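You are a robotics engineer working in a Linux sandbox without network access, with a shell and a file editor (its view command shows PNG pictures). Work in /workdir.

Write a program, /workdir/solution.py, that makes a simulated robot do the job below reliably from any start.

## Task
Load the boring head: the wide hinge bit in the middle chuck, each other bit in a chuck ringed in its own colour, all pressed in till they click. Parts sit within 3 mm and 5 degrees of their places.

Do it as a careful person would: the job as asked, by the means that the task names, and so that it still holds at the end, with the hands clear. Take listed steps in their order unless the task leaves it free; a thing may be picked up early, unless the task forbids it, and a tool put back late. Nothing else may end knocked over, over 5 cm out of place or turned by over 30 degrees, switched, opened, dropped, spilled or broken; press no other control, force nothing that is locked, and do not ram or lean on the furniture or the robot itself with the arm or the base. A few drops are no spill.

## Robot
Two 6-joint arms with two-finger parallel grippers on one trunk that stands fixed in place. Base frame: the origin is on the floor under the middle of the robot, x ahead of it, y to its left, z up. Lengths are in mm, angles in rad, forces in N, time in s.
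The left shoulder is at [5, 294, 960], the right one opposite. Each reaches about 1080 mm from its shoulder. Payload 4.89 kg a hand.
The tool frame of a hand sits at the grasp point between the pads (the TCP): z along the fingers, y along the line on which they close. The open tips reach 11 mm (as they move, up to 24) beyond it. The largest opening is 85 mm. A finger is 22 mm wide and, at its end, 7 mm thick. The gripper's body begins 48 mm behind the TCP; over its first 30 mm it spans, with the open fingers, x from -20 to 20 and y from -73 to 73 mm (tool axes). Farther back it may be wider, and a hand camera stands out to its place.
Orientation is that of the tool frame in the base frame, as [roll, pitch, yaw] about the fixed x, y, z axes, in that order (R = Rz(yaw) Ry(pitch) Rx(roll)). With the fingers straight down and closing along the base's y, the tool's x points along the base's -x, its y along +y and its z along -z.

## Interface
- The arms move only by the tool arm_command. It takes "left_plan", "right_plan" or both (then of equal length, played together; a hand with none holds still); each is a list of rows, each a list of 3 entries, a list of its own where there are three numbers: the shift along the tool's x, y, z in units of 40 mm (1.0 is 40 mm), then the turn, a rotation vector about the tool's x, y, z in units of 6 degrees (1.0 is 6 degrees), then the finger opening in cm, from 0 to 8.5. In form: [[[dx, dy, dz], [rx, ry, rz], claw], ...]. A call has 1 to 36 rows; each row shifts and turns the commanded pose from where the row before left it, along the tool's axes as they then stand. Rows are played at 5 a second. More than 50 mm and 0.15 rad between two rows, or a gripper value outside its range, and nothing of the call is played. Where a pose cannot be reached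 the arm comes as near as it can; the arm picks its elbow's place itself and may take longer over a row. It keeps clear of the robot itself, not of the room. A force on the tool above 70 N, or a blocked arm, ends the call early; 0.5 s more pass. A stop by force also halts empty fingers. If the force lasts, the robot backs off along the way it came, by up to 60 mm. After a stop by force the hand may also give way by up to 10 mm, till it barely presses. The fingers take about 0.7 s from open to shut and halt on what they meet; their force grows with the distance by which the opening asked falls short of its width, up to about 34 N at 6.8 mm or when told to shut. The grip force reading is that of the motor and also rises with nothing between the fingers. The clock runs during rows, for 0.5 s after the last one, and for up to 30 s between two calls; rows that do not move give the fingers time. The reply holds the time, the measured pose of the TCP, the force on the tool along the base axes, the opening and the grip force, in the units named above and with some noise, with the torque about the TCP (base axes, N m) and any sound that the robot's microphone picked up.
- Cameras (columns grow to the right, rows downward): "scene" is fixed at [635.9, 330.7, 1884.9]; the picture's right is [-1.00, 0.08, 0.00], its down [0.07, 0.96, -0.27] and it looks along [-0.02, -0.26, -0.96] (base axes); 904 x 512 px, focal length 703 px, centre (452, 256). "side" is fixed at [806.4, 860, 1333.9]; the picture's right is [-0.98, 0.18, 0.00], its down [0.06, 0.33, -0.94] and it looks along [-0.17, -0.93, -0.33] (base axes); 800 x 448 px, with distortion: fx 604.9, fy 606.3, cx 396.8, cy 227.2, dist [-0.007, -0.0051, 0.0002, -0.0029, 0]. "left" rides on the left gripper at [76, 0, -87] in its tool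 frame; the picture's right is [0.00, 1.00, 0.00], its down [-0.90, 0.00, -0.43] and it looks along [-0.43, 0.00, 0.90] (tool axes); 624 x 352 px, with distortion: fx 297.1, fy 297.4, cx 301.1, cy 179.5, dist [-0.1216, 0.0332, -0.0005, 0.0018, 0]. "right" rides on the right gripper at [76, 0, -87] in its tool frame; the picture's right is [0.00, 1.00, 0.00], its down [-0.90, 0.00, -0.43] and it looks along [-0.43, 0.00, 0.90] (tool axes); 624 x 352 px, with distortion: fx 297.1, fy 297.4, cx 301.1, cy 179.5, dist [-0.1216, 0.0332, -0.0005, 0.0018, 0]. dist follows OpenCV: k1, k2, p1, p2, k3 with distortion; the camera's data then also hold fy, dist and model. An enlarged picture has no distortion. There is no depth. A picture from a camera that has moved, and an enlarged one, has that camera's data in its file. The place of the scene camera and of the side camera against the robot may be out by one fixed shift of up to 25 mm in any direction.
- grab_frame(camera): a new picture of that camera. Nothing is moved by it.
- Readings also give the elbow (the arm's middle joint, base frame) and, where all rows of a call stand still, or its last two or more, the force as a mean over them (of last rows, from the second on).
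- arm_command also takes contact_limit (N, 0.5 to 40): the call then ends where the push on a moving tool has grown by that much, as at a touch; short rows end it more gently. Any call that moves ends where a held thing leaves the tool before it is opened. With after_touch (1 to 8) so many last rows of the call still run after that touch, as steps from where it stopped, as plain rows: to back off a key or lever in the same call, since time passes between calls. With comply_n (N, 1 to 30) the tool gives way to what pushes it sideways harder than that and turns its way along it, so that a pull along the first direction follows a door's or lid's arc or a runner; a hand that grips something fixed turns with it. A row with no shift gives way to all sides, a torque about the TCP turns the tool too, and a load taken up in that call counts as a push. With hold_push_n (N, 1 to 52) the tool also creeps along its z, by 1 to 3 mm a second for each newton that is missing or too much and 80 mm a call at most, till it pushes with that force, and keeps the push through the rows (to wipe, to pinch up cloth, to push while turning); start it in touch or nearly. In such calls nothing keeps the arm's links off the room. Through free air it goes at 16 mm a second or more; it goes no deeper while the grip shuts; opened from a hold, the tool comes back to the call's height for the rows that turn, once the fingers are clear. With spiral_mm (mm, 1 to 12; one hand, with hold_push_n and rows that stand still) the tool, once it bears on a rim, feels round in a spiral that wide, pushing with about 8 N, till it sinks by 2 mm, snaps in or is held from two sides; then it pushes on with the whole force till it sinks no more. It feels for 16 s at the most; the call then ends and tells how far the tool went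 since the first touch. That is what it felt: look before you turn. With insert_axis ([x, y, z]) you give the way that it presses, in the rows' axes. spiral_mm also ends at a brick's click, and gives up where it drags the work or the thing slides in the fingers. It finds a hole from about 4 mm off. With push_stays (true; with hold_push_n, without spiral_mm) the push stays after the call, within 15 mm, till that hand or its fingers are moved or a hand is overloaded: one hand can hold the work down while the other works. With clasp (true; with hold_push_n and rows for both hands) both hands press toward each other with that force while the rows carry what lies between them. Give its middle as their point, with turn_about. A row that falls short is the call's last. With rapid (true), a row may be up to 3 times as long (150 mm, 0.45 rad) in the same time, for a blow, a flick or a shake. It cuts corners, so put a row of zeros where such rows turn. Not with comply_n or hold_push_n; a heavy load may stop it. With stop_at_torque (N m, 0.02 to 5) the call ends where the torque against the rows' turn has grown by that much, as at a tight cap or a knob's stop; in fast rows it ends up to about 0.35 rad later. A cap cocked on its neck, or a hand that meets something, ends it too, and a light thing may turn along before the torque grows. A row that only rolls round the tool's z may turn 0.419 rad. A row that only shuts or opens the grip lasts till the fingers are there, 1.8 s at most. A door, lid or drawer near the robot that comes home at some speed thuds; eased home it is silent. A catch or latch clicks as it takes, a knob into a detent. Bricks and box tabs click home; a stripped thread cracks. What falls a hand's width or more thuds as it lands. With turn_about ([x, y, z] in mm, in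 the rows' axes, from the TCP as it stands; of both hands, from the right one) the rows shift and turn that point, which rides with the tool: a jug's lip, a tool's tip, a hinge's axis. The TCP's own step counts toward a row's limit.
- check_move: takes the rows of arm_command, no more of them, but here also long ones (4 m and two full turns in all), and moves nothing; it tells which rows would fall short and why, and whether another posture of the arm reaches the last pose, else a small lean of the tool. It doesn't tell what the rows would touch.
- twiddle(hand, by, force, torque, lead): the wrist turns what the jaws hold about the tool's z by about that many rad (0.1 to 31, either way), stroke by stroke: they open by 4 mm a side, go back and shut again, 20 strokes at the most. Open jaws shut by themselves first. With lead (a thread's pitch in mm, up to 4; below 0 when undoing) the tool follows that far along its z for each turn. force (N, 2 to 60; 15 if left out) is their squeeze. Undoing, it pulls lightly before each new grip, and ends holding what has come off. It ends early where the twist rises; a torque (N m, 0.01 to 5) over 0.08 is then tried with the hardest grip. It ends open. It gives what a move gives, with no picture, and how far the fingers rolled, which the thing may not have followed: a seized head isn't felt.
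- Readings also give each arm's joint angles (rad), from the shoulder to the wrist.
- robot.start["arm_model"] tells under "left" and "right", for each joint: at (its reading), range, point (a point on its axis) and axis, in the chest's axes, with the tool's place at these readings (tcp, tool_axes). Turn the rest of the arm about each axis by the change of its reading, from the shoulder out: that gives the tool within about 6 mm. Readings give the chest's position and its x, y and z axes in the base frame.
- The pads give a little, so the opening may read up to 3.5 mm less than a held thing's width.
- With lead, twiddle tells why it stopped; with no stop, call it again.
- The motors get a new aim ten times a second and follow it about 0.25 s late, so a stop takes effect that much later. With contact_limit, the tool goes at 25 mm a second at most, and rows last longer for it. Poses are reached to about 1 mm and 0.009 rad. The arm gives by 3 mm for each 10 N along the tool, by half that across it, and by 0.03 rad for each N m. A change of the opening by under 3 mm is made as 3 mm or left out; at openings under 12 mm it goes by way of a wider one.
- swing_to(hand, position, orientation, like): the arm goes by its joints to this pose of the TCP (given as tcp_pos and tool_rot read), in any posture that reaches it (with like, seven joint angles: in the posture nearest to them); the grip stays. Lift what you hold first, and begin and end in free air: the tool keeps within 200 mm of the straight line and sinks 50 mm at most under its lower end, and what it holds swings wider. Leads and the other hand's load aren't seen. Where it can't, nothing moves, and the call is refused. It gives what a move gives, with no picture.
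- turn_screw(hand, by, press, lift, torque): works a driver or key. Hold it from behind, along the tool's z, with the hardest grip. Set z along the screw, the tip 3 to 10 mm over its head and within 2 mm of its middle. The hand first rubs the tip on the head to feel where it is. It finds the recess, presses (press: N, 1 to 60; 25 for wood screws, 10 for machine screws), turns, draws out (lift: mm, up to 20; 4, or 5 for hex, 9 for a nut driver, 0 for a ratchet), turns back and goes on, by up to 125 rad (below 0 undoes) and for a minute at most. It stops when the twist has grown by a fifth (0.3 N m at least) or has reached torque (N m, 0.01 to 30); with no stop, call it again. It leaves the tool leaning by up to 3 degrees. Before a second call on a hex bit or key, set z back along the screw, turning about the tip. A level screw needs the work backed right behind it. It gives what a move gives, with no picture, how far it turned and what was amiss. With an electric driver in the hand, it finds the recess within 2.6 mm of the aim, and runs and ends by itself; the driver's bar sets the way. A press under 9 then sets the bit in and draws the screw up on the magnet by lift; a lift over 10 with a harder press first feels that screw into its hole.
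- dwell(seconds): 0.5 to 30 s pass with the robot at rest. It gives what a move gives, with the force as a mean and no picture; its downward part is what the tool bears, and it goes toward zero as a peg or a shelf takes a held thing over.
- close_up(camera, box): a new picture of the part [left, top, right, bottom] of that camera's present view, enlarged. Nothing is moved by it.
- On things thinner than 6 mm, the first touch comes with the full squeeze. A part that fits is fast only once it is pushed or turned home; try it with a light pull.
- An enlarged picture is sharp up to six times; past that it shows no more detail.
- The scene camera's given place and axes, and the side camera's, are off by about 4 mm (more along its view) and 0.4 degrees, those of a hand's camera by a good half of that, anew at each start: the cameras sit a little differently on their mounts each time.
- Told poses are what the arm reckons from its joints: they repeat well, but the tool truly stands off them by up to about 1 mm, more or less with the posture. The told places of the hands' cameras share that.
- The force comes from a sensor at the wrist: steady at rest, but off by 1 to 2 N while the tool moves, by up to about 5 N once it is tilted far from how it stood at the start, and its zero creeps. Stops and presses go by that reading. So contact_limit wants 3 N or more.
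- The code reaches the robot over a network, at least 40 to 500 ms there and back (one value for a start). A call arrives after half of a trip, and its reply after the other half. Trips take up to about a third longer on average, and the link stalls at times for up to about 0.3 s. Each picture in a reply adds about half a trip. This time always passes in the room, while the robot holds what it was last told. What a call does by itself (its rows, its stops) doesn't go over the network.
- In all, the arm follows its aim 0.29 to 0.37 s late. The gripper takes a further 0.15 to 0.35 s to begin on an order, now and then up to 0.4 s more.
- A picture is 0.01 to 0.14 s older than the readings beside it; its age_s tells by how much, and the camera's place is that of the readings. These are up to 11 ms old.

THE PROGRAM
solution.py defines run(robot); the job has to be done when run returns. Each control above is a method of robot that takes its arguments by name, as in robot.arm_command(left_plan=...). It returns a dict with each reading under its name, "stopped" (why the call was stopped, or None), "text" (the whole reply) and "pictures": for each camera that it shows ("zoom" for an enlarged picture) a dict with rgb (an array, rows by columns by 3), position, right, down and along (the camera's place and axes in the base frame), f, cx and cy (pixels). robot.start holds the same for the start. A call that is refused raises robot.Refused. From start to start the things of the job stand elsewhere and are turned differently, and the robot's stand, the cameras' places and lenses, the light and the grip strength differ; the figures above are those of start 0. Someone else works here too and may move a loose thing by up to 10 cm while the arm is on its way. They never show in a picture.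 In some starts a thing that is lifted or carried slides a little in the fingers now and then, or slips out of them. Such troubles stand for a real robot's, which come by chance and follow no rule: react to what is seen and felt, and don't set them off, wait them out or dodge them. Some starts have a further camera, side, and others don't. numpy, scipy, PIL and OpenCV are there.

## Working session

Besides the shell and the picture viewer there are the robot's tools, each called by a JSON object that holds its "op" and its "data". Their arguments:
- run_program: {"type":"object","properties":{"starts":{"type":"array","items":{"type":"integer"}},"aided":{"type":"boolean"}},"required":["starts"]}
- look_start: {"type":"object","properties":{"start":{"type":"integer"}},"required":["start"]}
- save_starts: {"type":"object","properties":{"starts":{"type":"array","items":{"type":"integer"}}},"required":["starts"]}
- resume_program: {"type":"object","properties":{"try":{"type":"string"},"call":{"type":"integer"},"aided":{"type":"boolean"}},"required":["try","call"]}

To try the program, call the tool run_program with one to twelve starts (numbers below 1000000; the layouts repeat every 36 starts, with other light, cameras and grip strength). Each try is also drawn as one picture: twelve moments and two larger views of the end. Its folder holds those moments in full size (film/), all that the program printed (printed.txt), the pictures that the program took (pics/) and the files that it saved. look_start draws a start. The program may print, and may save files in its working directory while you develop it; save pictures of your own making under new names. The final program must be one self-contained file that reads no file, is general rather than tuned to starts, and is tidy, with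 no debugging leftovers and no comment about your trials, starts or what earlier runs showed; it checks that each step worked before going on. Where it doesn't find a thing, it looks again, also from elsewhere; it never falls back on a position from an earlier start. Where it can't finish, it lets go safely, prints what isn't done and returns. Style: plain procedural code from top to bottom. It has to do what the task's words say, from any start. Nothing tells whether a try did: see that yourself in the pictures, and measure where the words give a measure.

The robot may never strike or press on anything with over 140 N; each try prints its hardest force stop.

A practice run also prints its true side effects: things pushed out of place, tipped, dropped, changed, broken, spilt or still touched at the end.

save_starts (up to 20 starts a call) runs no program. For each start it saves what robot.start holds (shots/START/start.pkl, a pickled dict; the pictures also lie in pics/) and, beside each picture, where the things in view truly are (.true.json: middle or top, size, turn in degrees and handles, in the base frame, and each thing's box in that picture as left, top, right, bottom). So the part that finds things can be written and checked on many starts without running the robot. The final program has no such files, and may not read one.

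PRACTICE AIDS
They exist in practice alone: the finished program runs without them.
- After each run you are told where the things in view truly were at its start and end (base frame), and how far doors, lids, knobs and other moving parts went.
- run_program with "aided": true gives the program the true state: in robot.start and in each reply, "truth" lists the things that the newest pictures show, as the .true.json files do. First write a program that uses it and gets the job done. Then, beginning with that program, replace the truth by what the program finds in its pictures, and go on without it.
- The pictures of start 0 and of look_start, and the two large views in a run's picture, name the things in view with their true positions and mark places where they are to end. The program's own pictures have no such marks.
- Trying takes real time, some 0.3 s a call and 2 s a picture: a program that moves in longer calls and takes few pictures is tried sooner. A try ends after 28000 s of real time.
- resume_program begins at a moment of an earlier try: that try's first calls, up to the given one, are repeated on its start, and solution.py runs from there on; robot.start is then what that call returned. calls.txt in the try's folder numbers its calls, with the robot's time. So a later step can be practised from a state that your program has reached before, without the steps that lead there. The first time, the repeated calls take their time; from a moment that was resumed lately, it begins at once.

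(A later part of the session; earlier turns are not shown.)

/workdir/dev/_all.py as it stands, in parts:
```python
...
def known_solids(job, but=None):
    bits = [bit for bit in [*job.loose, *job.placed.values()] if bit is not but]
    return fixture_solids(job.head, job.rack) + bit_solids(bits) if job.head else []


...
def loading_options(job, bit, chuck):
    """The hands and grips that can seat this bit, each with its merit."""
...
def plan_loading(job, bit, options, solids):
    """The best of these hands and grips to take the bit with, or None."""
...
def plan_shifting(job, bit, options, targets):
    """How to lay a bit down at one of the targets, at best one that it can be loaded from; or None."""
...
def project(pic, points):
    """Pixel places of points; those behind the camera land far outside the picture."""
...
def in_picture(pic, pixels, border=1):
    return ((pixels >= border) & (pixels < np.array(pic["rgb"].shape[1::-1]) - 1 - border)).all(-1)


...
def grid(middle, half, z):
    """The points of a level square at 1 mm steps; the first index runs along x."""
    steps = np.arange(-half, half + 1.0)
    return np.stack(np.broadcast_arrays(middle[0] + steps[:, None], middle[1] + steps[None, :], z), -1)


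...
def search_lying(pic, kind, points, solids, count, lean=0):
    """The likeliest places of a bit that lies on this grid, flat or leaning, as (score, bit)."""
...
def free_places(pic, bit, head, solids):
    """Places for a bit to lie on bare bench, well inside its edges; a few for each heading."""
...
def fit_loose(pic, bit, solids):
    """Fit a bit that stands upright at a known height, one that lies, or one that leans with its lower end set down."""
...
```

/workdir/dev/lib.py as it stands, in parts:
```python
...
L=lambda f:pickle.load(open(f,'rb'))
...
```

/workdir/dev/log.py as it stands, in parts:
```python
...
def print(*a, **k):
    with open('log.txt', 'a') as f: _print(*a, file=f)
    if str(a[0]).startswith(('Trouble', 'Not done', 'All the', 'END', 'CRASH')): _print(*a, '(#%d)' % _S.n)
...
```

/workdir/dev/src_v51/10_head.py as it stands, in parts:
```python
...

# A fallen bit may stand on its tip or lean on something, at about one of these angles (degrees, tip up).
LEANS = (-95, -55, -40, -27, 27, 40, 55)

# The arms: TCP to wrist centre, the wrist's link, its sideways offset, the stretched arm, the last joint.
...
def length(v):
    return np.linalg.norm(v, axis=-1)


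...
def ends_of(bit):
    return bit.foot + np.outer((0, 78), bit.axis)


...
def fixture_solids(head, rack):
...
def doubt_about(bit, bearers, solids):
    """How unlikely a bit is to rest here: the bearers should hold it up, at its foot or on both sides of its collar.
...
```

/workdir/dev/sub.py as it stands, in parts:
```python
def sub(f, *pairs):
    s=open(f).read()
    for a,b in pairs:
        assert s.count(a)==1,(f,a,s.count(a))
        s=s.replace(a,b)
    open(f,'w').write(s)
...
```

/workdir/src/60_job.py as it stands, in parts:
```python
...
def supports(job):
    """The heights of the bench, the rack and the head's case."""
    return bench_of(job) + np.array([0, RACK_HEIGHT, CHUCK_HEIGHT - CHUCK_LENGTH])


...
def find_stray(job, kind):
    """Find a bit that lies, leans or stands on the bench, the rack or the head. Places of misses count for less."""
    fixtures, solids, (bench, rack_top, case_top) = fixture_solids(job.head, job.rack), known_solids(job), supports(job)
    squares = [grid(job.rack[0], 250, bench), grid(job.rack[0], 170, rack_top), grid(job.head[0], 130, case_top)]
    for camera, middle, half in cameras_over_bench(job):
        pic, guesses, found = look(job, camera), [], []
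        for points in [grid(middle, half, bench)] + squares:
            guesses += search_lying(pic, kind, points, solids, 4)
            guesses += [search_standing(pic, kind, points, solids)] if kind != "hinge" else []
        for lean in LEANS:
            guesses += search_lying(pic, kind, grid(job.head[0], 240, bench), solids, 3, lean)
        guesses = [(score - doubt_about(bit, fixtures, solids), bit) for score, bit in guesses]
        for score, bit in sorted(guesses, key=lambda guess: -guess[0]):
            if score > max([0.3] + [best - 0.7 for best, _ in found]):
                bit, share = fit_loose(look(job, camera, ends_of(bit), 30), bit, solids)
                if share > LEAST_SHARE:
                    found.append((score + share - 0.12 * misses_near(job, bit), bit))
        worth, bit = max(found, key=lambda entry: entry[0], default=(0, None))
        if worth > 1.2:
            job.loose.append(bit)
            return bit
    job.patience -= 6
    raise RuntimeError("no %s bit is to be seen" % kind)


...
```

View /workdir/dev/m.jpg

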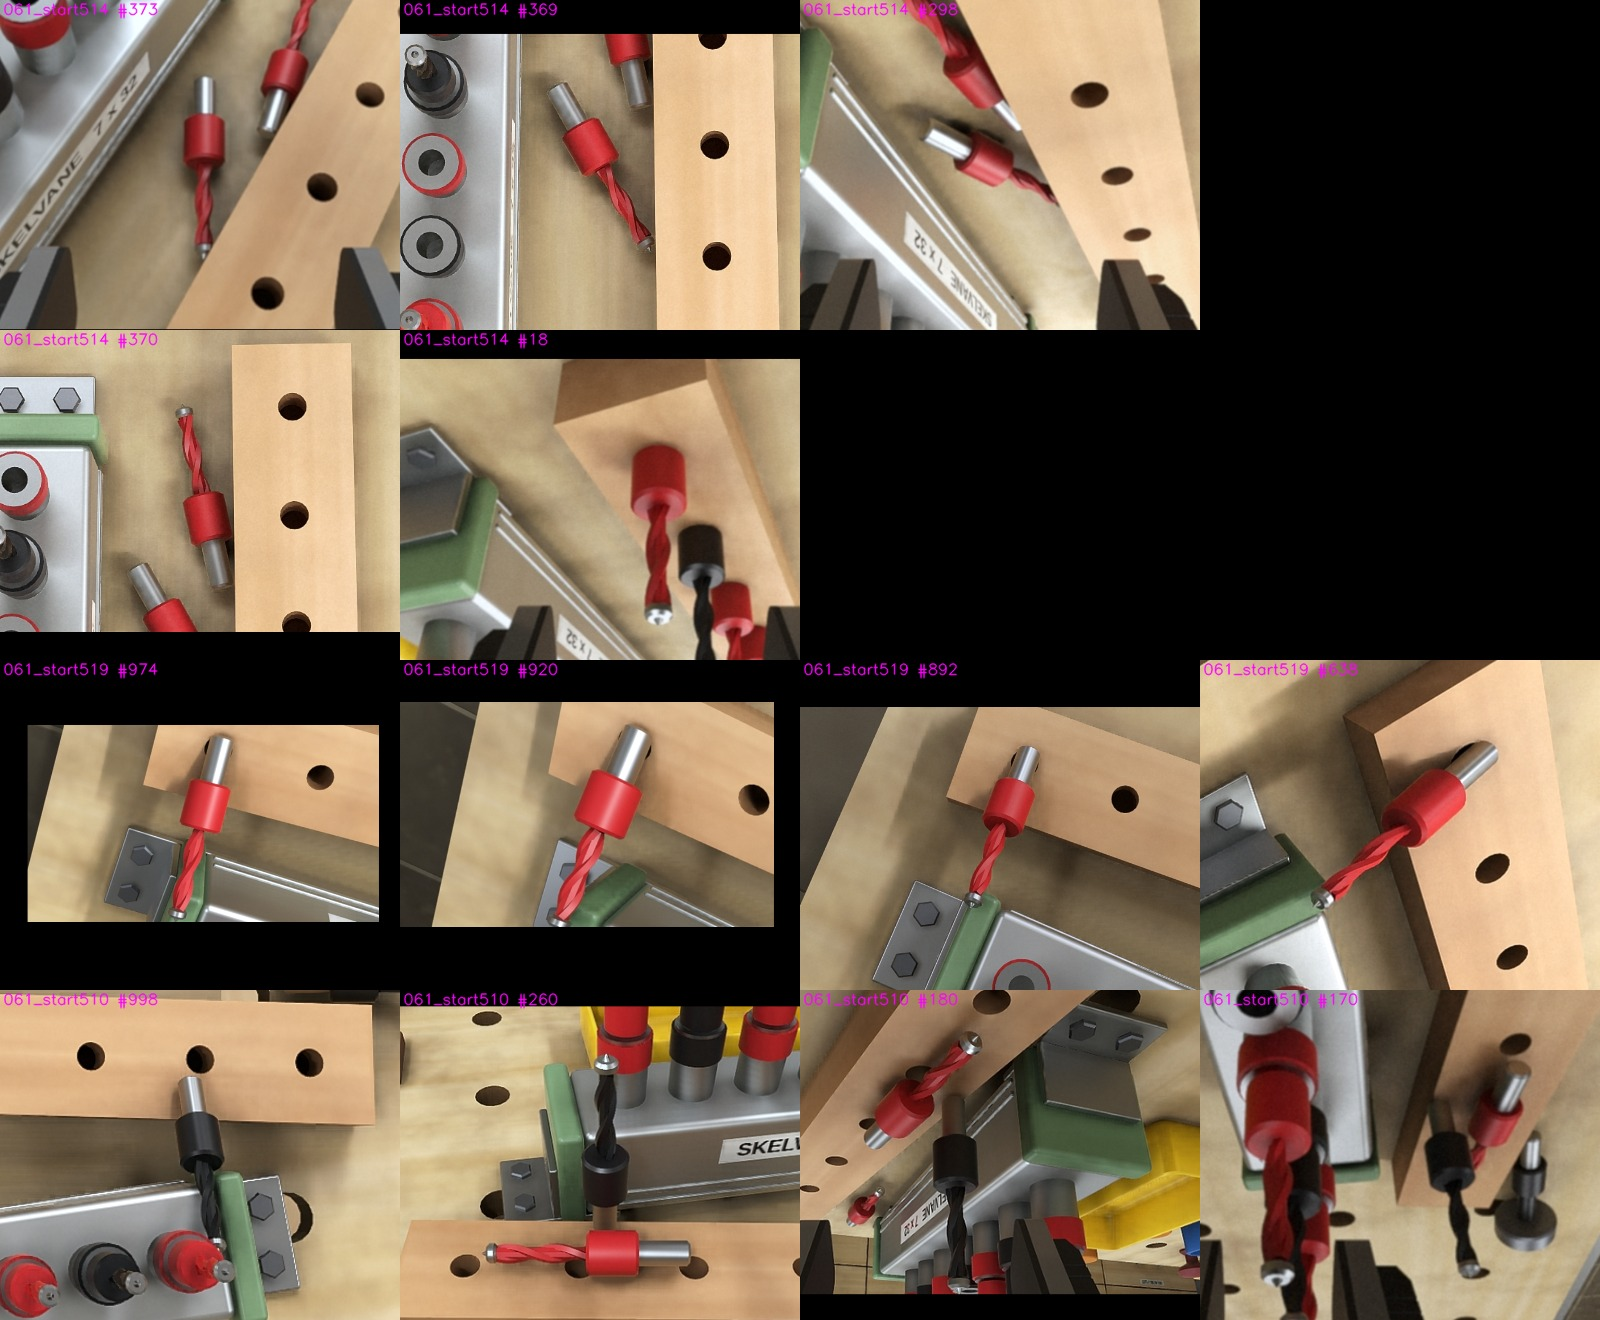

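```bash
cd /workdir; python3 - <<'E'
import sys; sys.path.insert(0,'dev')
from sub import sub
sub('src/10_head.py', ('''# A fallen bit may stand on its tip or lean on something, at about one of these angles (degrees, tip up).
LEANS = (-95, -55, -40, -27, 27, 40, 55)
''','''# A fallen bit may stand on its tip, lean on something or bridge from the rack to the head (degrees, tip up).
LEANS, BRIDGES = (-95, -55, -40, -27, 27, 40, 55), (-24, 24)
'''))
sub('src/60_job.py', ('''            guesses += search_lying(pic, kind, grid(job.head[0], 240, bench), solids, 3, lean)
''','''            guesses += search_lying(pic, kind, grid(job.head[0], 240, bench), solids, 3, lean)
        for lean in BRIDGES:
            guesses += search_lying(pic, kind, grid(job.rack[0], 170, rack_top), solids, 3, lean)
'''))
E
grep -n "Trouble\|LOAD" runs/061_start510/log.txt | cut -c1-100 | sed -n 20,40p
cat > dev/t60.py <<'E'
exec(open('/workdir/dev/lib.py').read())
def PP(d, n):
    p = L(f'{d}/p{n:03d}.pkl'); p['rgb'] = np.float32(cv2.imdecode(p['rgb'], 1)); return p
for run, kind, n0, true in (('061_start519', 'red', 164, (651, 13, 947)), ('061_start510', 'black', 293, (839, 101, 953))):
    d = '/workdir/runs/' + run
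    ns = sorted(int(f[-7:-4]) for f in glob.glob(d + '/p???.pkl')); ns = [n for n in ns if n > n0][:30]
    pics = [PP(d, n) for n in ns]; whole = [p for p in pics if p['position'][2] > 1600 and p['f'] < 900]
    pic = whole[3]; j = L(f'{d}/j{pic["n"]:03d}.pkl'); job = SimpleNamespace(**j); print(run, pic['n'], job.rack, [b.kind for b in job.loose])
    fixtures, solids, (bench, rack_top, case_top) = fixture_solids(job.head, job.rack), known_solids(job), supports(job)
    for lean in BRIDGES:
        for s, b in search_lying(pic, kind, grid(job.rack[0], 170, rack_top), solids, 3, lean):
            print('  ', lean, round(s, 2), doubt_about(b, fixtures, solids), ends_of(b).mean(0) - true)
            if length(ends_of(b).mean(0) - true) < 12:
                z = max((p for p in pics if p['f'] > 1500 and in_picture(p, project(p, ends_of(b)), 10).all()), key=lambda p: p['f'])
                r, sh = fit_loose(z, b, solids); print('      fit', z['n'], round(sh, 2), ends_of(r).mean(0) - true, np.degrees(np.arcsin(r.axis[2])))
                job.loose.append(r); job.blocked = []
                opts = loading_options(job, r, 2 if kind == 'red' else 1); pl = plan_loading(job, r, opts, known_solids(job, r))
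                print('      load', pl and (pl.hand, pl.merit)); sp = plan_shifting(job, r, opts, free_places(pic, r, job.head, known_solids(job, r))); print('      shift', sp and (sp.hand, sp.merit, sp.grip.width))
                job.loose.pop()
E
time python3 dev/t60.py
```

```text
199:Trouble: the red bit is not where it was
202:LOAD 4 call 143 real 426
233:LOAD 2 call 170 real 499
238:Trouble: the red bit is not where it was
241:LOAD 2 call 175 real 518
249:Trouble: the red bit is not where it was
252:LOAD 2 call 182 real 546
344:LOAD 1 call 235 real 775
428:Trouble: the fingers met something on their way to the bit
431:LOAD 1 call 264 real 889
515:Trouble: there is no way to take the black bit
518:LOAD 1 call 293 real 1016
614:Trouble: the black bit cannot be taken as planned
617:LOAD 1 call 325 real 1155
713:Trouble: the black bit cannot be taken as planned
716:LOAD 1 call 356 real 1272
812:Trouble: the black bit cannot be taken as planned
815:LOAD 1 call 388 real 1397
911:Trouble: the black bit is not where it was
914:LOAD 1 call 420 real 1490
1016:Trouble: the black bit is not where it was
061_start519 170 (array([721.33, 135.27, 930.41]), np.float64(0.8598140368158534)) ['black', 'hinge']
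   -24 0.98 0.1 [-1.35  1.88  3.11]
      fit 173 0.55 [0.81 0.26 5.27] -26.930139015513294
      load None
      shift ('right', np.float64(-22.141191082574224), 18)
   -24 0.83 0.0 [10.16 -6.11  3.11]
   -24 0.77 0.1 [-4.58  9.36  3.11]
      fit 173 0.15 [-8.41 11.77  5.53] -27.972641462807463
      load ('left', np.float64(-11.96282516864539))
      shift ('right', np.float64(-22.040553341224633), 18)
   24 1.0 0.0 [-1.35  1.88  3.44]
      fit 173 0.66 [0.42 0.68 5.53] 27.380469703560767
      load ('left', np.float64(-8.344381826134514))
      shift ('right', np.float64(-22.08552989569891), 18)
   24 0.8 inf [ 15.12 -12.19   3.44]
   24 0.77 inf [-3.48  9.37  3.44]
      fit 173 0.15 [-0.59 -4.05  4.76] 26.117631052104723
      load ('left', np.float64(-7.208631826346252))
      shift ('right', np.float64(-23.91781066352977), 79)
061_start510 300 (array([745.59,  83.69, 929.12]), np.float64(0.6153725285876095)) ['hinge']
   -24 0.88 inf [ 16.86 101.15  -4.18]
   -24 0.8 0.1 [ 22.21 105.36  -4.18]
   -24 0.78 inf [ 3.86  1.22 -4.18]
      fit 303 0.7 [ 3.49 -1.45 -5.03] -23.0501655120121
      load None
      shift ('left', np.float64(-26.855715347145058), 18)
   24 0.84 inf [12.86 96.15 -3.86]
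   24 0.83 inf [13.21 95.36 -3.86]
   24 0.82 0.0 [ 4.06 -2.58 -3.86]
      fit 303 0.74 [ 2.1  -1.85  0.43] 31.744525519053116
      load ('left', np.float64(-12.339197671099416))
      shift ('left', np.float64(-23.19429155989764), 18)
real	0m46.091s
user	0m48.319s
sys	0m0.480s
```

```bash
cd /workdir; ls; ls dev; cat dev/build.sh; wc -l src/*.py; awk 'length>120{print FILENAME": "FNR}' src/*.py; diff -r src dev/src_v51
```

```text
__pycache__
dev
pics
runs
shots
solution.py
src
start0
_all.py
a.txt
b.txt
base.py
build.sh
cast.pkl
coarse.pkl
cues.pkl
drops.py
e1.py
e2.py
e3.py
e4.py
e5.py
e6.py
exp.sh
final_v41.py
final_v44.py
final_v51.py
hinge.pkl
inject.py
inject2.py
inject3.py
lib.py
list.py
list.txt
log.py
m.jpg
m2.jpg
m3.jpg
mont.py
more.pkl
o_ga.png
o_gb.png
o_gb12.png
o_gb30.png
o_gb50.png
p1.png
p2.png
p3_904.png
p3_957.png
p4.png
paths.pkl
res.sh
resume.py
sheet0.jpg
sheet1.jpg
sheet2.jpg
sheet2.py
sheet3.jpg
sheet4.jpg
sheet5.jpg
show.sh
sol_keep.py
src_v20
src_v22
src_v30
src_v31
src_v39
src_v41
src_v43
src_v44
src_v51
stat.py
stress.py
sub.py
t1.py
t10.py
t11.py
t12.py
t13.py
t14.py
t15.py
t16.py
t17.py
t18.py
t19.py
t2.py
t20.py
t21.py
t22.py
t23.py
t24.py
t25.py
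t26.py
t27.py
t28.py
t29.py
t3.py
t30.py
t30.txt
t31.py
t32.py
t33.py
t34.py
t35.py
t36.py
t37.py
t4.py
t40.py
t41.py
t42.py
t43.py
t44.py
t45.py
t46.py
t47.py
t48.py
t5.py
t50.py
t51.py
t52.py
t53.py
t54.py
t55.py
t56.py
t57.py
t58.py
t59.py
t6.py
t60.py
t7.py
t8.py
t9.py
t9_0.txt
t9_18.txt
t9_27.txt
t9_9.txt
t9_a.txt
t9_a2.txt
t9_b.txt
t9_b2.txt
#!/bin/bash
cd /workdir; cat src/*.py > solution.py; [ "$1" = final ] || cat dev/log.py >> solution.py; [ "$1" = inject ] && cat dev/inject.py >> solution.py; python3 -m py_compile solution.py && wc -l solution.py
  232 src/10_head.py
  229 src/20_plan.py
  137 src/30_vision.py
  285 src/35_fit.py
  162 src/50_move.py
  440 src/60_job.py
 1485 total
diff -r src/10_head.py dev/src_v51/10_head.py
30,31c30,31
< # A fallen bit may stand on its tip, lean on something or bridge from the rack to the head (degrees, tip up).
< LEANS, BRIDGES = (-95, -55, -40, -27, 27, 40, 55), (-24, 24)
---
> # A fallen bit may stand on its tip or lean on something, at about one of these angles (degrees, tip up).
> LEANS = (-95, -55, -40, -27, 27, 40, 55)
diff -r src/60_job.py dev/src_v51/60_job.py
72,81d71
< def misses_near(job, bit):
<     return sum(length(bit.foot - place) < 20 for place in job.misses)
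< 
< 
< def stands_in_slot(job, pic, rack, slot):
<     """Whether a bit stands in a slot that looks filled: not if its outline is in view and fails to fit."""
<     bit = make_bit("red", slot - SHANK * UP, UP)
<     return misses_near(job, bit) < 3 and not 0 < fit_loose(pic, bit, fixture_solids(job.head, rack))[1] < 0.35
< 
< 
83c73
<     """Find the rack and the bits that stand in it, as against any that lie across its slots."""
---
>     """Find the rack and the bits that stand in it."""
87c77
<             pic = look(job, camera, row_of(*rack, 2, 340), 45)
---
>             pic = look(job, camera, row_of(*rack, 2, 300), 45)
89,90d78
<             kinds = [kind if kind and stands_in_slot(job, pic, rack, slot) else None
<                      for kind, slot in zip(kinds, row_of(*rack, SLOTS, SLOT_PITCH))]
99a88,91
> def misses_near(job, bit):
>     return sum(length(bit.foot - place) < 20 for place in job.misses)
> 
> 
111,112d102
<         for lean in BRIDGES:
<             guesses += search_lying(pic, kind, grid(job.rack[0], 170, rack_top), solids, 3, lean)
```

```bash
cd /workdir; dev/build.sh final; cp solution.py dev/final_v62.py; cp -r src dev/src_v62; sed -n 1,470p solution.py
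```

```text
1485 solution.py
"""Load the boring head: the hinge bit in the middle chuck, each dowel bit in a chuck of its colour.

Lengths are in mm, angles in rad unless they pass through np.radians. A pose is (position, rotation
matrix). A bit has a kind, a foot (the end of its shank) and an axis (the way from there to its tip).
The head and the rack are each (middle of the top, heading of the row).
"""
from types import SimpleNamespace

import cv2
import numpy as np
from scipy import ndimage
from scipy.spatial.transform import Rotation

UP = np.array([0.0, 0.0, 1.0])
HANDS = ("left", "right")

# The parts. A bit is a stack of rods (from, to, radius); its profile is (distance from the foot, radius).
BENCH_GUESS = 900.0
CHUCKS, CHUCK_PITCH, CHUCK_HEIGHT, CHUCK_LENGTH = 7, 32.0, 87.0, 32.0
SLOTS, SLOT_PITCH, RACK_HEIGHT = 7, 46.0, 30.0
SHANK, BORE, DETENT = 20.0, 5.0, 7.0
DOWEL_RODS = [(0, 20, 5), (20, 40, 9), (40, 79, 4)]
HINGE_RODS = [(0, 20, 5), (20, 40, 9), (40, 66, 5), (66, 78, 17.5)]
RODS = {"red": DOWEL_RODS, "black": DOWEL_RODS, "hinge": HINGE_RODS}
STEM = [(0, 0), (0, 4), (1, 5), (20, 5), (20, 8), (21, 9), (38.5, 9), (40, 7.5)]
DOWEL = np.array(STEM + [(40, 3.5), (75, 3.5), (76, 4.2), (78, 4.2), (79, 3), (79, 0)])
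HINGE = np.array(STEM + [(40, 5), (66, 5), (66, 16.5), (67, 17.5), (77, 17.5), (78, 16.5), (78, 0)])
SHAPE = {"red": DOWEL, "black": DOWEL, "hinge": HINGE}

# A fallen bit may stand on its tip, lean on something or bridge from the rack to the head (degrees, tip up).
LEANS, BRIDGES = (-95, -55, -40, -27, 27, 40, 55), (-24, 24)

# The arms: TCP to wrist centre, the wrist's link, its sideways offset, the stretched arm, the last joint.
WRIST, WRIST_LINK, WRIST_OFFSET, STRETCH, ROLL_LIMIT = 241.9, 100.0, 134.0, 813.0, 3.0
WIDEST = 85.0

# A bit may slide this far out of the fingers, so it is carried this high over the rack and the chucks.
SLIDE, HOVER = 25.0, 33.0

# Otherwise it is carried low, just over whatever may lie on the bench, and climbs at this slope.
CLUTTER, CLIMB = 30.0, 1.3

# A shank feels for its bore by dips this long, at these spots (along the hand's view, across it).
DIP = 10.5
LATTICE = [(1.45 * (along + across % 2 / 2), 1.25 * across) for along in range(-5, 6) for across in range(-3, 4)]
TAPS = np.array(sorted(LATTICE, key=lambda spot: np.hypot(spot[0], 1.6 * spot[1]))[:35])

# Edges are sought at these distances across an expected outline; a bit counts as seen if this share of it finds one.
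LEAST_SHARE = 0.42
EDGE_STEP = 0.125
EDGE_OFFSETS = np.arange(-112, 113) * EDGE_STEP


# ---------------------------------------------------------------- geometry

def length(v):
    return np.linalg.norm(v, axis=-1)


def unit(v):
    return v / np.maximum(length(v), 1e-9)[..., None]


def ramp(values, zero, one):
    return np.clip((values - zero) / (one - zero), 0, 1)


def level(angle):
    """The level unit vector with this heading."""
    return np.stack([np.cos(angle), np.sin(angle), np.zeros_like(angle, float)], -1)


def compass(count):
    """So many headings, evenly spread."""
    return np.radians(np.arange(count) * 360 / count)


def heading_of(v):
    return np.arctan2(v[..., 1], v[..., 0])


def turn(vector):
    return Rotation.from_rotvec(vector).as_matrix()


def turn_onto(start, end):
    """The least turn that takes one unit vector onto another."""
    normal = np.cross(start, end)
    return turn(unit(normal) * np.arctan2(length(normal), start @ end))


def row_of(middle, heading, count, pitch):
    return middle + np.outer((np.arange(count) - (count - 1) / 2) * pitch, level(heading))


def tip_reach(opening):
    """How far the finger tips stand beyond the TCP at this opening."""
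    return np.sqrt(57.15 ** 2 - (opening / 2 - 5.5) ** 2) - 32.75


def radius_at(kind, along):
    return np.interp(along, *SHAPE[kind].T, left=0, right=0)


def make_bit(kind, foot, axis):
    return SimpleNamespace(kind=kind, foot=foot, axis=axis)


def stands(bit):
    return bit.axis[2] > 0.99


def ends_of(bit):
    return bit.foot + np.outer((0, 78), bit.axis)


def lying_bit(kind, middle, heading, support, lean=0):
    """A bit that lies on a support, flat or leaning by so many degrees, its collar's shoulder over this middle."""
    slope = np.radians(lean + (10.7 if kind == "hinge" else 0))
    axis = level(heading) * np.cos(slope) + UP * np.sin(slope)
    rise = np.max(SHAPE[kind] @ (-np.sin(slope), np.cos(slope)))
    return make_bit(kind, np.r_[(middle - 40 * axis)[:2], support + rise], axis)


# ---------------------------------------------------------------- solids: (middle, axes, half size, round)

def block(top, heading, *size):
    return top - size[2] / 2 * UP, turn(heading * UP), np.array(size) / 2, False


def rod(foot, axis, start, end, radius):
    return foot + (start + end) / 2 * axis, turn_onto(UP, axis), np.array([radius, radius, (end - start) / 2]), True


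def bit_solids(bits):
    return [rod(bit.foot, bit.axis, *part) for bit in bits for part in RODS[bit.kind]]


def fixture_solids(head, rack):
    middle, heading = head
    solids = [block(middle - (CHUCK_HEIGHT + 1) * UP, heading, 3000, 3000, 300),
              block(middle - 79 * UP, heading, 320, 48, 50), block(middle - CHUCK_LENGTH * UP, heading, 240, 52, 90)]
    solids += [block(end - 29 * UP, heading, 16, 60, 90) for end in row_of(middle, heading, 2, 250)]
    solids += [rod(chuck, UP, -60, 0, 11.5) for chuck in row_of(*head, CHUCKS, CHUCK_PITCH)]
    return solids + ([block(*rack, 330, 50, 60)] if rack else [])


def clearance(balls, radii, solids, cap=15.0):
    """For each set of balls: the least gap to the solids, up to the cap."""
    middles, radii = balls.reshape(-1, 3), np.broadcast_to(radii, balls.shape[:-1]).ravel()
    gaps, bottoms = np.full(len(middles), cap), middles[:, 2] - radii - cap
    for middle, axes, half, is_round in solids:
        extent = np.abs(axes) @ half
        near = np.flatnonzero(bottoms < middle[2] + extent[2])
        near = near[np.abs(middles[near, 0] - middle[0]) < extent[0] + radii[near] + cap]
        out = np.abs((middles[near] - middle) @ axes)
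        if is_round:
            out[:, 0], out[:, 1] = length(out[:, :2]), -1e3
        out -= half
        gaps[near] = np.minimum(gaps[near], length(np.maximum(out, 0)) + np.minimum(out.max(1), 0) - radii[near])
    return gaps.reshape(balls.shape[:-1]).min(-1)


def doubt_about(bit, bearers, solids):
    """How unlikely a bit is to rest here: the bearers should hold it up, at its foot or on both sides of its collar.

    One end may be propped on something else, but a bit is neither all in the air nor deep in a solid.
    """
    along = np.arange(1.5, 79, 3)
    points = bit.foot + np.outer(along, bit.axis)
    underside = points + np.outer(radius_at(bit.kind, along), unit(bit.axis[2] * bit.axis - UP))
    borne = clearance(underside[:, None], 0, bearers) < 4.5
    if not borne.any() or clearance(points, -5, solids) < 0:
        return np.inf
    return 0.0 if borne[along < 30].any() and (stands(bit) or borne[along > 30].any()) else 0.1


# ---------------------------------------------------------------- the arms

def posture(job, hand, positions, ways):
    """For a tool that points these ways: its x at zero roll, the wrist's joints, and the reach to spare."""
    side = 1 if hand == "right" else -1
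    centres = positions - WRIST * ways
    spans = centres - job.bases[hand]
    skews = side * np.arcsin(np.minimum(WRIST_OFFSET / length(spans[:, :2]), 1))
    normals = level(heading_of(spans) + np.pi / 2 - skews)
    backs = unit(np.cross(normals, ways))
    second = centres + WRIST_LINK * backs
    first = second - side * WRIST_OFFSET * normals
    spare = np.minimum(STRETCH - length(first - job.bases[hand]), 400 * (0.93 - np.abs((ways * normals).sum(-1))))
    return backs, np.stack([first, second], 1), spare


def roll_of(backs, axes):
    return np.arctan2((np.cross(backs, axes[..., 0]) * axes[..., 2]).sum(-1), (backs * axes[..., 0]).sum(-1))


def reach_to_spare(job, hand, positions, axes):
    """Roughly how many mm each pose is short of the limits of the arm."""
    backs, _, spare = posture(job, hand, positions, axes[..., 2])
    return np.minimum(spare, 150 * (ROLL_LIMIT - np.abs(roll_of(backs, axes))))


def within_reach(job, hand, pose):
    """The pose, drawn toward the shoulder if the arm is too short for it."""
    short = max(10 - reach_to_spare(job, hand, pose[0][None], pose[1][None])[0], 0)
    return pose[0] + short * unit((job.bases[hand] - pose[0]) * (1, 1, 0)), pose[1]


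def hand_balls(opening):
    """Balls (x, y, z, radius) in the tool frame that outline the fingers, body, camera and wrist."""
    tip, face = tip_reach(opening), opening / 2
    half = [(x, face + out, tip - back, 0) for back in (0, 3, 7, 13, 19, 25, 31, 37)
            for x in np.linspace(-1, 1, 5) * (11 if back else 8.5) for out in (0, 13 if back > 6 else 7.5)]
    half += [(x, face + out, tip - back, 0) for x in (-15, -5, 5, 15) for out, back in ((20, 38), (34, 42), (34, 55))]
    half += [(x, 12 + part * (face - 2), part * (tip + 12) - 52, 2) for x in (-18, 0, 18) for part in (0, 0.5, 1)]
    half += [(0, 18, -68, 22), (0, 38, -68, 22), (0, min(face + 24, 56), -62, 20)]
    body = [(0, 0, z, 48) for z in range(-115, -300, -35)] + [(-42, 0, -103, 27), (79, 0, -100, 30), (55, 0, -118, 20)]
    return np.vstack([half, np.array(half) * (1, -1, 1, 1), body])


def held_balls(held, slide):
    """Balls that enclose a bit given in the tool frame, even if it slides this far out of the fingers."""
    return np.array([np.r_[held.foot + along * held.axis, radius] for start, end, radius in RODS[held.kind]
                     for along in np.linspace(start + 4 - slide, end - 4, 6)])


def hand_clearance(job, hand, positions, axes, balls, solids):
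    """For each pose: the least gap between the solids and the hand or wrist."""
    joints = posture(job, hand, positions, axes[..., 2])[1]
    placed = positions[:, None] + balls[:, :3] @ axes.transpose(0, 2, 1)
    return clearance(np.concatenate([placed, joints], 1), np.r_[balls[:, 3], 65, 65], solids)


# ---------------------------------------------------------------- planning

def make_grip(kind, station, slant, depth, flipped=False):
    """The bit in the tool frame, with the point at this station that deep between the pads.

    The slant is the angle between the fingers and the way to the foot. Unless the grip is flipped,
    the hand's camera is on the side of the foot.
    """
    width = 2 * next(radius for _, end, radius in RODS[kind] if station < end)
    axis = np.array([np.sin(np.radians(slant)) * (1 if flipped else -1), 0, -np.cos(np.radians(slant))])
    held = make_bit(kind, (tip_reach(width) - depth) * UP - station * axis, axis)
    return SimpleNamespace(held=held, width=width)


def loading_grips(bit):
    """Grips to load a bit by: the hinge bit's disc, or a flute with the pads just over the collar."""
    if bit.kind == "hinge":
        return [make_grip("hinge", 72, slant, 10) for slant in range(20, 80, 10)]
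    lowest, depth, slants = (42, 10, range(30, 70, 10)) if stands(bit) else (46, 5, (55, 65, 75))
    return [make_grip(bit.kind, lowest + (depth, 10) @ level(np.radians(slant))[:2], slant, depth) for slant in slants]


def endwise_grips(kind, station, width, depth, asides):
    """Grips that close along the bit's axis, which lies that deep between the pads and that far to one side."""
    reach = tip_reach(width) - depth
    return [SimpleNamespace(held=make_bit(kind, (aside, 0, reach) - station * axis, axis), width=width)
            for axis in (level(np.pi / 2), level(-np.pi / 2)) for aside in asides]


def shifting_grips(bit):
    """Grips to move a bit by: its collar, the disc's rim or faces, or a dowel bit's two ends."""
    if bit.kind == "hinge":
        stations, endwise = ((72, 10), (36, 6)), endwise_grips("hinge", 72, 12, -7.5, (0, -5, 5))
    else:
        stations, endwise = ((30, 5),), endwise_grips(bit.kind, 39.5, 79, 5, range(-6, 7, 2))
    return [make_grip(bit.kind, station, slant, depth, flipped) for station, depth in stations
            for slant in (55, 70, 85, 100, 115, 135) for flipped in (False, True)] + endwise


def poses_holding(held, bit):
    """The poses of the tool, all round the bit's axis, in which the held bit is at this bit's place."""
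    axes = turn(compass(72)[:, None] * bit.axis) @ turn_onto(held.axis, bit.axis)
    return bit.foot - axes @ held.foot, axes


def merit(job, hand, positions, axes, opening, solids, rise, leeway=0.0):
    """How good each pose is to come to, to open the fingers in and to rise from; -inf where it will not do."""
    stages = positions, positions + rise * UP, positions - 45 * axes[..., 2]
    spare = np.min([reach_to_spare(job, hand, stage, axes) for stage in stages], 0)
    tilts = np.arccos(np.clip(-axes[:, 2, 2], -1, 1))
    rolls = roll_of(posture(job, hand, positions, axes[..., 2])[0], axes)
    merits = -30 / (np.maximum(spare, 0) + 8) - 0.3 * np.abs(rolls) - 2 * np.abs(axes[:, 2, 1]) - 2.5 * tilts ** 2
    for position, frame in job.blocked:
        merits -= 10 * (length(positions - position) < 25) * ramp(length(axes[..., 2] - frame[:, 2]), 0.6, 0.1)
    merits[(spare < 0) | (tilts > np.radians(78))] = -np.inf
    gaps, balls = np.full(len(merits), np.inf), hand_balls(opening)
    for back in (0, 12, 30, 60, 95):
        fit = np.flatnonzero((merits > -np.inf) & (gaps > 1.5))
        backed = positions[fit] - back * axes[fit, :, 2]
        gaps[fit] = np.minimum(gaps[fit], hand_clearance(job, hand, backed, axes[fit], balls, solids) + leeway)
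    return np.where(gaps > 1.5, merits - 14 / np.maximum(gaps, 1), -np.inf)


def best_hold(job, hand, grip, bit, solids, rise):
    """The best way to have the fingers in this grip round a bit at this place. Only a loose bit is granted leeway."""
    positions, axes = poses_holding(grip.held, bit)
    leeway = job.leeway * any(bit is other for other in job.loose)
    options = []
    for play in np.minimum((14, 8), WIDEST - grip.width):
        opening = grip.width + play
        merits = merit(job, hand, positions, axes, opening, solids, rise, leeway) - 14 / play
        best = merits.argmax()
        options.append(SimpleNamespace(merit=merits[best], pose=(positions[best], axes[best]), opening=opening))
    return max(options, key=lambda option: option.merit)


def known_solids(job, but=None):
    bits = [bit for bit in [*job.loose, *job.placed.values()] if bit is not but]
    return fixture_solids(job.head, job.rack) + bit_solids(bits) if job.head else []


def lift_for(bit):
    return SHANK + HOVER if stands(bit) else 25


def seat_of(job, kind, chuck):
    return make_bit(kind, row_of(*job.head, CHUCKS, CHUCK_PITCH)[chuck] - SHANK * UP, UP)


def loading_options(job, bit, chuck):
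    """The hands and grips that can seat this bit, each with its merit."""
    seat = seat_of(job, bit.kind, chuck)
    solids = known_solids(job, bit)
    options = [(hand, grip, best_hold(job, hand, grip, seat, solids, SHANK + HOVER).merit - 0.7 * (hand != job.hand))
               for hand in HANDS for grip in loading_grips(bit)]
    return [option for option in options if option[2] > -np.inf]


def plan_loading(job, bit, options, solids):
    """The best of these hands and grips to take the bit with, or None."""
    plans = []
    for hand, grip, seating in options:
        pick = best_hold(job, hand, grip, bit, solids, lift_for(bit))
        plans.append(SimpleNamespace(merit=pick.merit + seating, hand=hand, grip=grip, pick=pick))
    return max((plan for plan in plans if plan.merit > -np.inf), key=lambda plan: plan.merit, default=None)


def plan_shifting(job, bit, options, targets):
    """How to lay a bit down at one of the targets, at best one that it can be loaded from; or None."""
    solids = known_solids(job, bit)
    picks = [(hand, grip, best_hold(job, hand, grip, bit, solids, 25))
             for hand in HANDS for grip in shifting_grips(bit)]
    picks = sorted((pick for pick in picks if pick[2].merit > -np.inf), key=lambda pick: -pick[2].merit)[:12]
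    plans = []
    for target in targets:
        loading = plan_loading(job, target, options, solids)
        # Where no target allows loading, one with the disc turned toward the robot is a step on the way.
        worth = loading.merit if loading else -50 - 10 * target.axis @ unit(target.foot * (1, 1, 0))
        plans.append(SimpleNamespace(merit=worth - length(target.foot - bit.foot) / 150, target=target))
    best = None
    for plan in sorted(plans, key=lambda plan: -plan.merit):
        for hand, grip, pick in picks:
            if best is None or plan.merit + pick.merit - 1.5 > best.merit:
                place = best_hold(job, hand, grip, plan.target, solids, 25)
                total = plan.merit + pick.merit + place.merit
                if total > (best.merit if best else -np.inf):
                    best = SimpleNamespace(merit=total, hand=hand, grip=grip, pick=pick, target=plan.target)
    return best


def line(start, goal, step):
    """Poses from one to another, at most a row apart."""
    twist = Rotation.from_matrix(goal[1] @ start[1].T).as_rotvec()
    count = int(max(length(goal[0] - start[0]) / step, length(twist) / 0.1)) + 1
    return [(start[0] + part * (goal[0] - start[0]), turn(part * twist) @ start[1])
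            for part in np.arange(1, count + 1) / count]


def progress(positions, axes, lever):
    """How far each of these poses is along the way; a turn counts as its arc at this radius."""
    turns = Rotation.from_matrix(axes[1:] @ axes[:-1].transpose(0, 2, 1)).magnitude()
    return np.r_[0, np.cumsum(np.maximum(length(np.diff(positions, axis=0)), lever * turns))]


def thinned(positions, axes, step, swivel=0.11):
    """Of closely spaced poses, those after the first that lie this step or this turn apart."""
    rows = progress(positions, axes, step / swivel) / step
    marks = np.searchsorted(rows, np.linspace(0, rows[-1], int(rows[-1]) + 2)[1:-1])
    return [(positions[mark], axes[mark]) for mark in [*marks, -1]]


def sweep(job, hand, start, goal, lead, bow=0.0):
    """Closely spaced poses from one to another that keep the last joint within its range.

    A point that lies the lead behind the TCP goes straight, or bows this far out to the left.
    """
    positions, axes = np.array([start[0], goal[0]]), np.array([start[1], goal[1]])
    rolls = roll_of(posture(job, hand, positions, axes[..., 2])[0], axes)
    part = np.linspace(0, 1, 400)[:, None]
    ways = (1 - part) * axes[0, :, 2] + part * axes[1, :, 2]
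    places = (1 - part) * positions[0] + part * positions[1] + lead * (unit(ways) - ways) * (1, 1, 0)
    places += bow * np.sin(np.pi * part) * np.cross(UP, unit(positions[1] - positions[0]))
    ways, roll = unit(ways), (1 - part) * rolls[0] + part * rolls[1]
    backs = posture(job, hand, places, ways)[0]
    sides = np.cos(roll) * backs + np.sin(roll) * np.cross(ways, backs)
    return places, np.stack([sides, np.cross(ways, sides), ways], -1)


def detour(job, hand, pose, height, backing, pulling):
    """The pose raised to this height and, in step with that, drawn back along the fingers and toward the shoulder."""
    position, axes = pose
    aside = (pulling * unit(job.bases[hand] - position) - backing * axes[:, 2]) * (1, 1, 0)
    return position + max(height - position[2], 0) * (UP + aside), axes


def route(job, hand, start, goal, balls, solids):
    """The lowest and straightest way between two poses that keeps well clear of the solids, or None."""
    def margin(poses):
        positions, axes = map(np.array, zip(*poses))
        if reach_to_spare(job, hand, positions, axes).min() < -4:
            return -np.inf
        room = np.minimum(length(positions - start[0]), length(positions - goal[0]))
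        wanted = np.minimum(10, min(ends, 6) - 1 + room / 6)
        return np.min(hand_clearance(job, hand, positions, axes, balls, solids) - wanted)

    best, best_margin = None, -5
    low, high = sorted((start[0][2], goal[0][2]))
    ends = hand_clearance(job, hand, *map(np.array, zip(start, goal)), balls, solids).min()
    shapes = [(rise, lead, *aside) for rise in np.arange(0, high - low + 150, 15.0) for lead in np.linspace(0, WRIST, 4)
              for aside in ((0, 0), (0.5, 0), (1, 0), (0, 0.6), (0.3, 1.2))]
    for rise, lead, *aside in sorted(shapes, key=lambda shape: shape[0] * (1 + sum(shape[2:]) / 2) + shape[1] / 3):
        first, last = (detour(job, hand, pose, low + rise, *aside) for pose in (start, goal))
        legs = [line(start, first, 25), thinned(*sweep(job, hand, first, last, lead), 30), line(last, goal, 20)]
        path = [pose for leg in legs for pose in leg + leg[-1:]]
        if margin(path) > best_margin:
            least = margin([pose for pair in zip([start] + path, path) for pose in line(*pair, 7)])
            if least > best_margin:
                best, best_margin = path, least
        if best_margin > 0:
            break
    return best


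def drop_risk(job, path):
    """Roughly how likely the held bit is to leave the bench if it slips, summed over these poses."""
    middles = np.array([ends_of(in_room(job.grip.held, pose)).mean(0) for pose in path])
    inland = np.array([cv2.pointPolygonTest(job.outline, (x, y), True) for x, y, _ in middles])
    return np.sum(0.04 + ramp(inland, 60 + 1.2 * np.maximum(middles[:, 2] - bench_of(job), 0), -30) ** 2)


def low_route(job, hand, start, goal, balls, solids):
    """The safest way for a held bit, or None: inside the bench's edges, and only as high as it has to be."""
    solids = solids + [block(np.array([0, 0, bench_of(job) + CLUTTER]), 0.0, 3000, 3000, 300)]
    paths = []
    for lead, bow in [(lead, bow) for lead in (0, WRIST / 2) for bow in range(-120, 121, 30)]:
        positions, axes = map(np.array, zip(start, *thinned(*sweep(job, hand, start, goal, lead, bow), 6, 0.025)))
        positions[1:-1, 2] = min(start[0][2], goal[0][2])
        low = np.arange(len(positions))
        while len(low):
            low = low[hand_clearance(job, hand, positions[low], axes[low], balls, solids) < 10]
            positions[low, 2] += 4
        along = progress(positions * (1, 1, 0), axes, 150)
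        positions[:, 2] = (positions[:, 2] - CLIMB * np.abs(along[:, None] - along)).max(1)
        if reach_to_spare(job, hand, positions, axes).min() > -4:
            first, last = (positions[0], axes[0]), (positions[-1], axes[-1])
            paths.append(line(start, first, 20) + thinned(positions, axes, 20) + [last] + line(last, goal, 20) + [goal])
    return min(paths, key=lambda path: drop_risk(job, path), default=None)

# ---------------------------------------------------------------- pictures

def project(pic, points):
    """Pixel places of points; those behind the camera land far outside the picture."""
    d = np.asarray(points, float) - pic["position"]
    depth = np.maximum(d @ pic["along"], 1e-3)
    x, y = np.clip(d @ pic["right"] / depth, -1.6, 1.6), np.clip(d @ pic["down"] / depth, -1.6, 1.6)
    if "dist" in pic:
```

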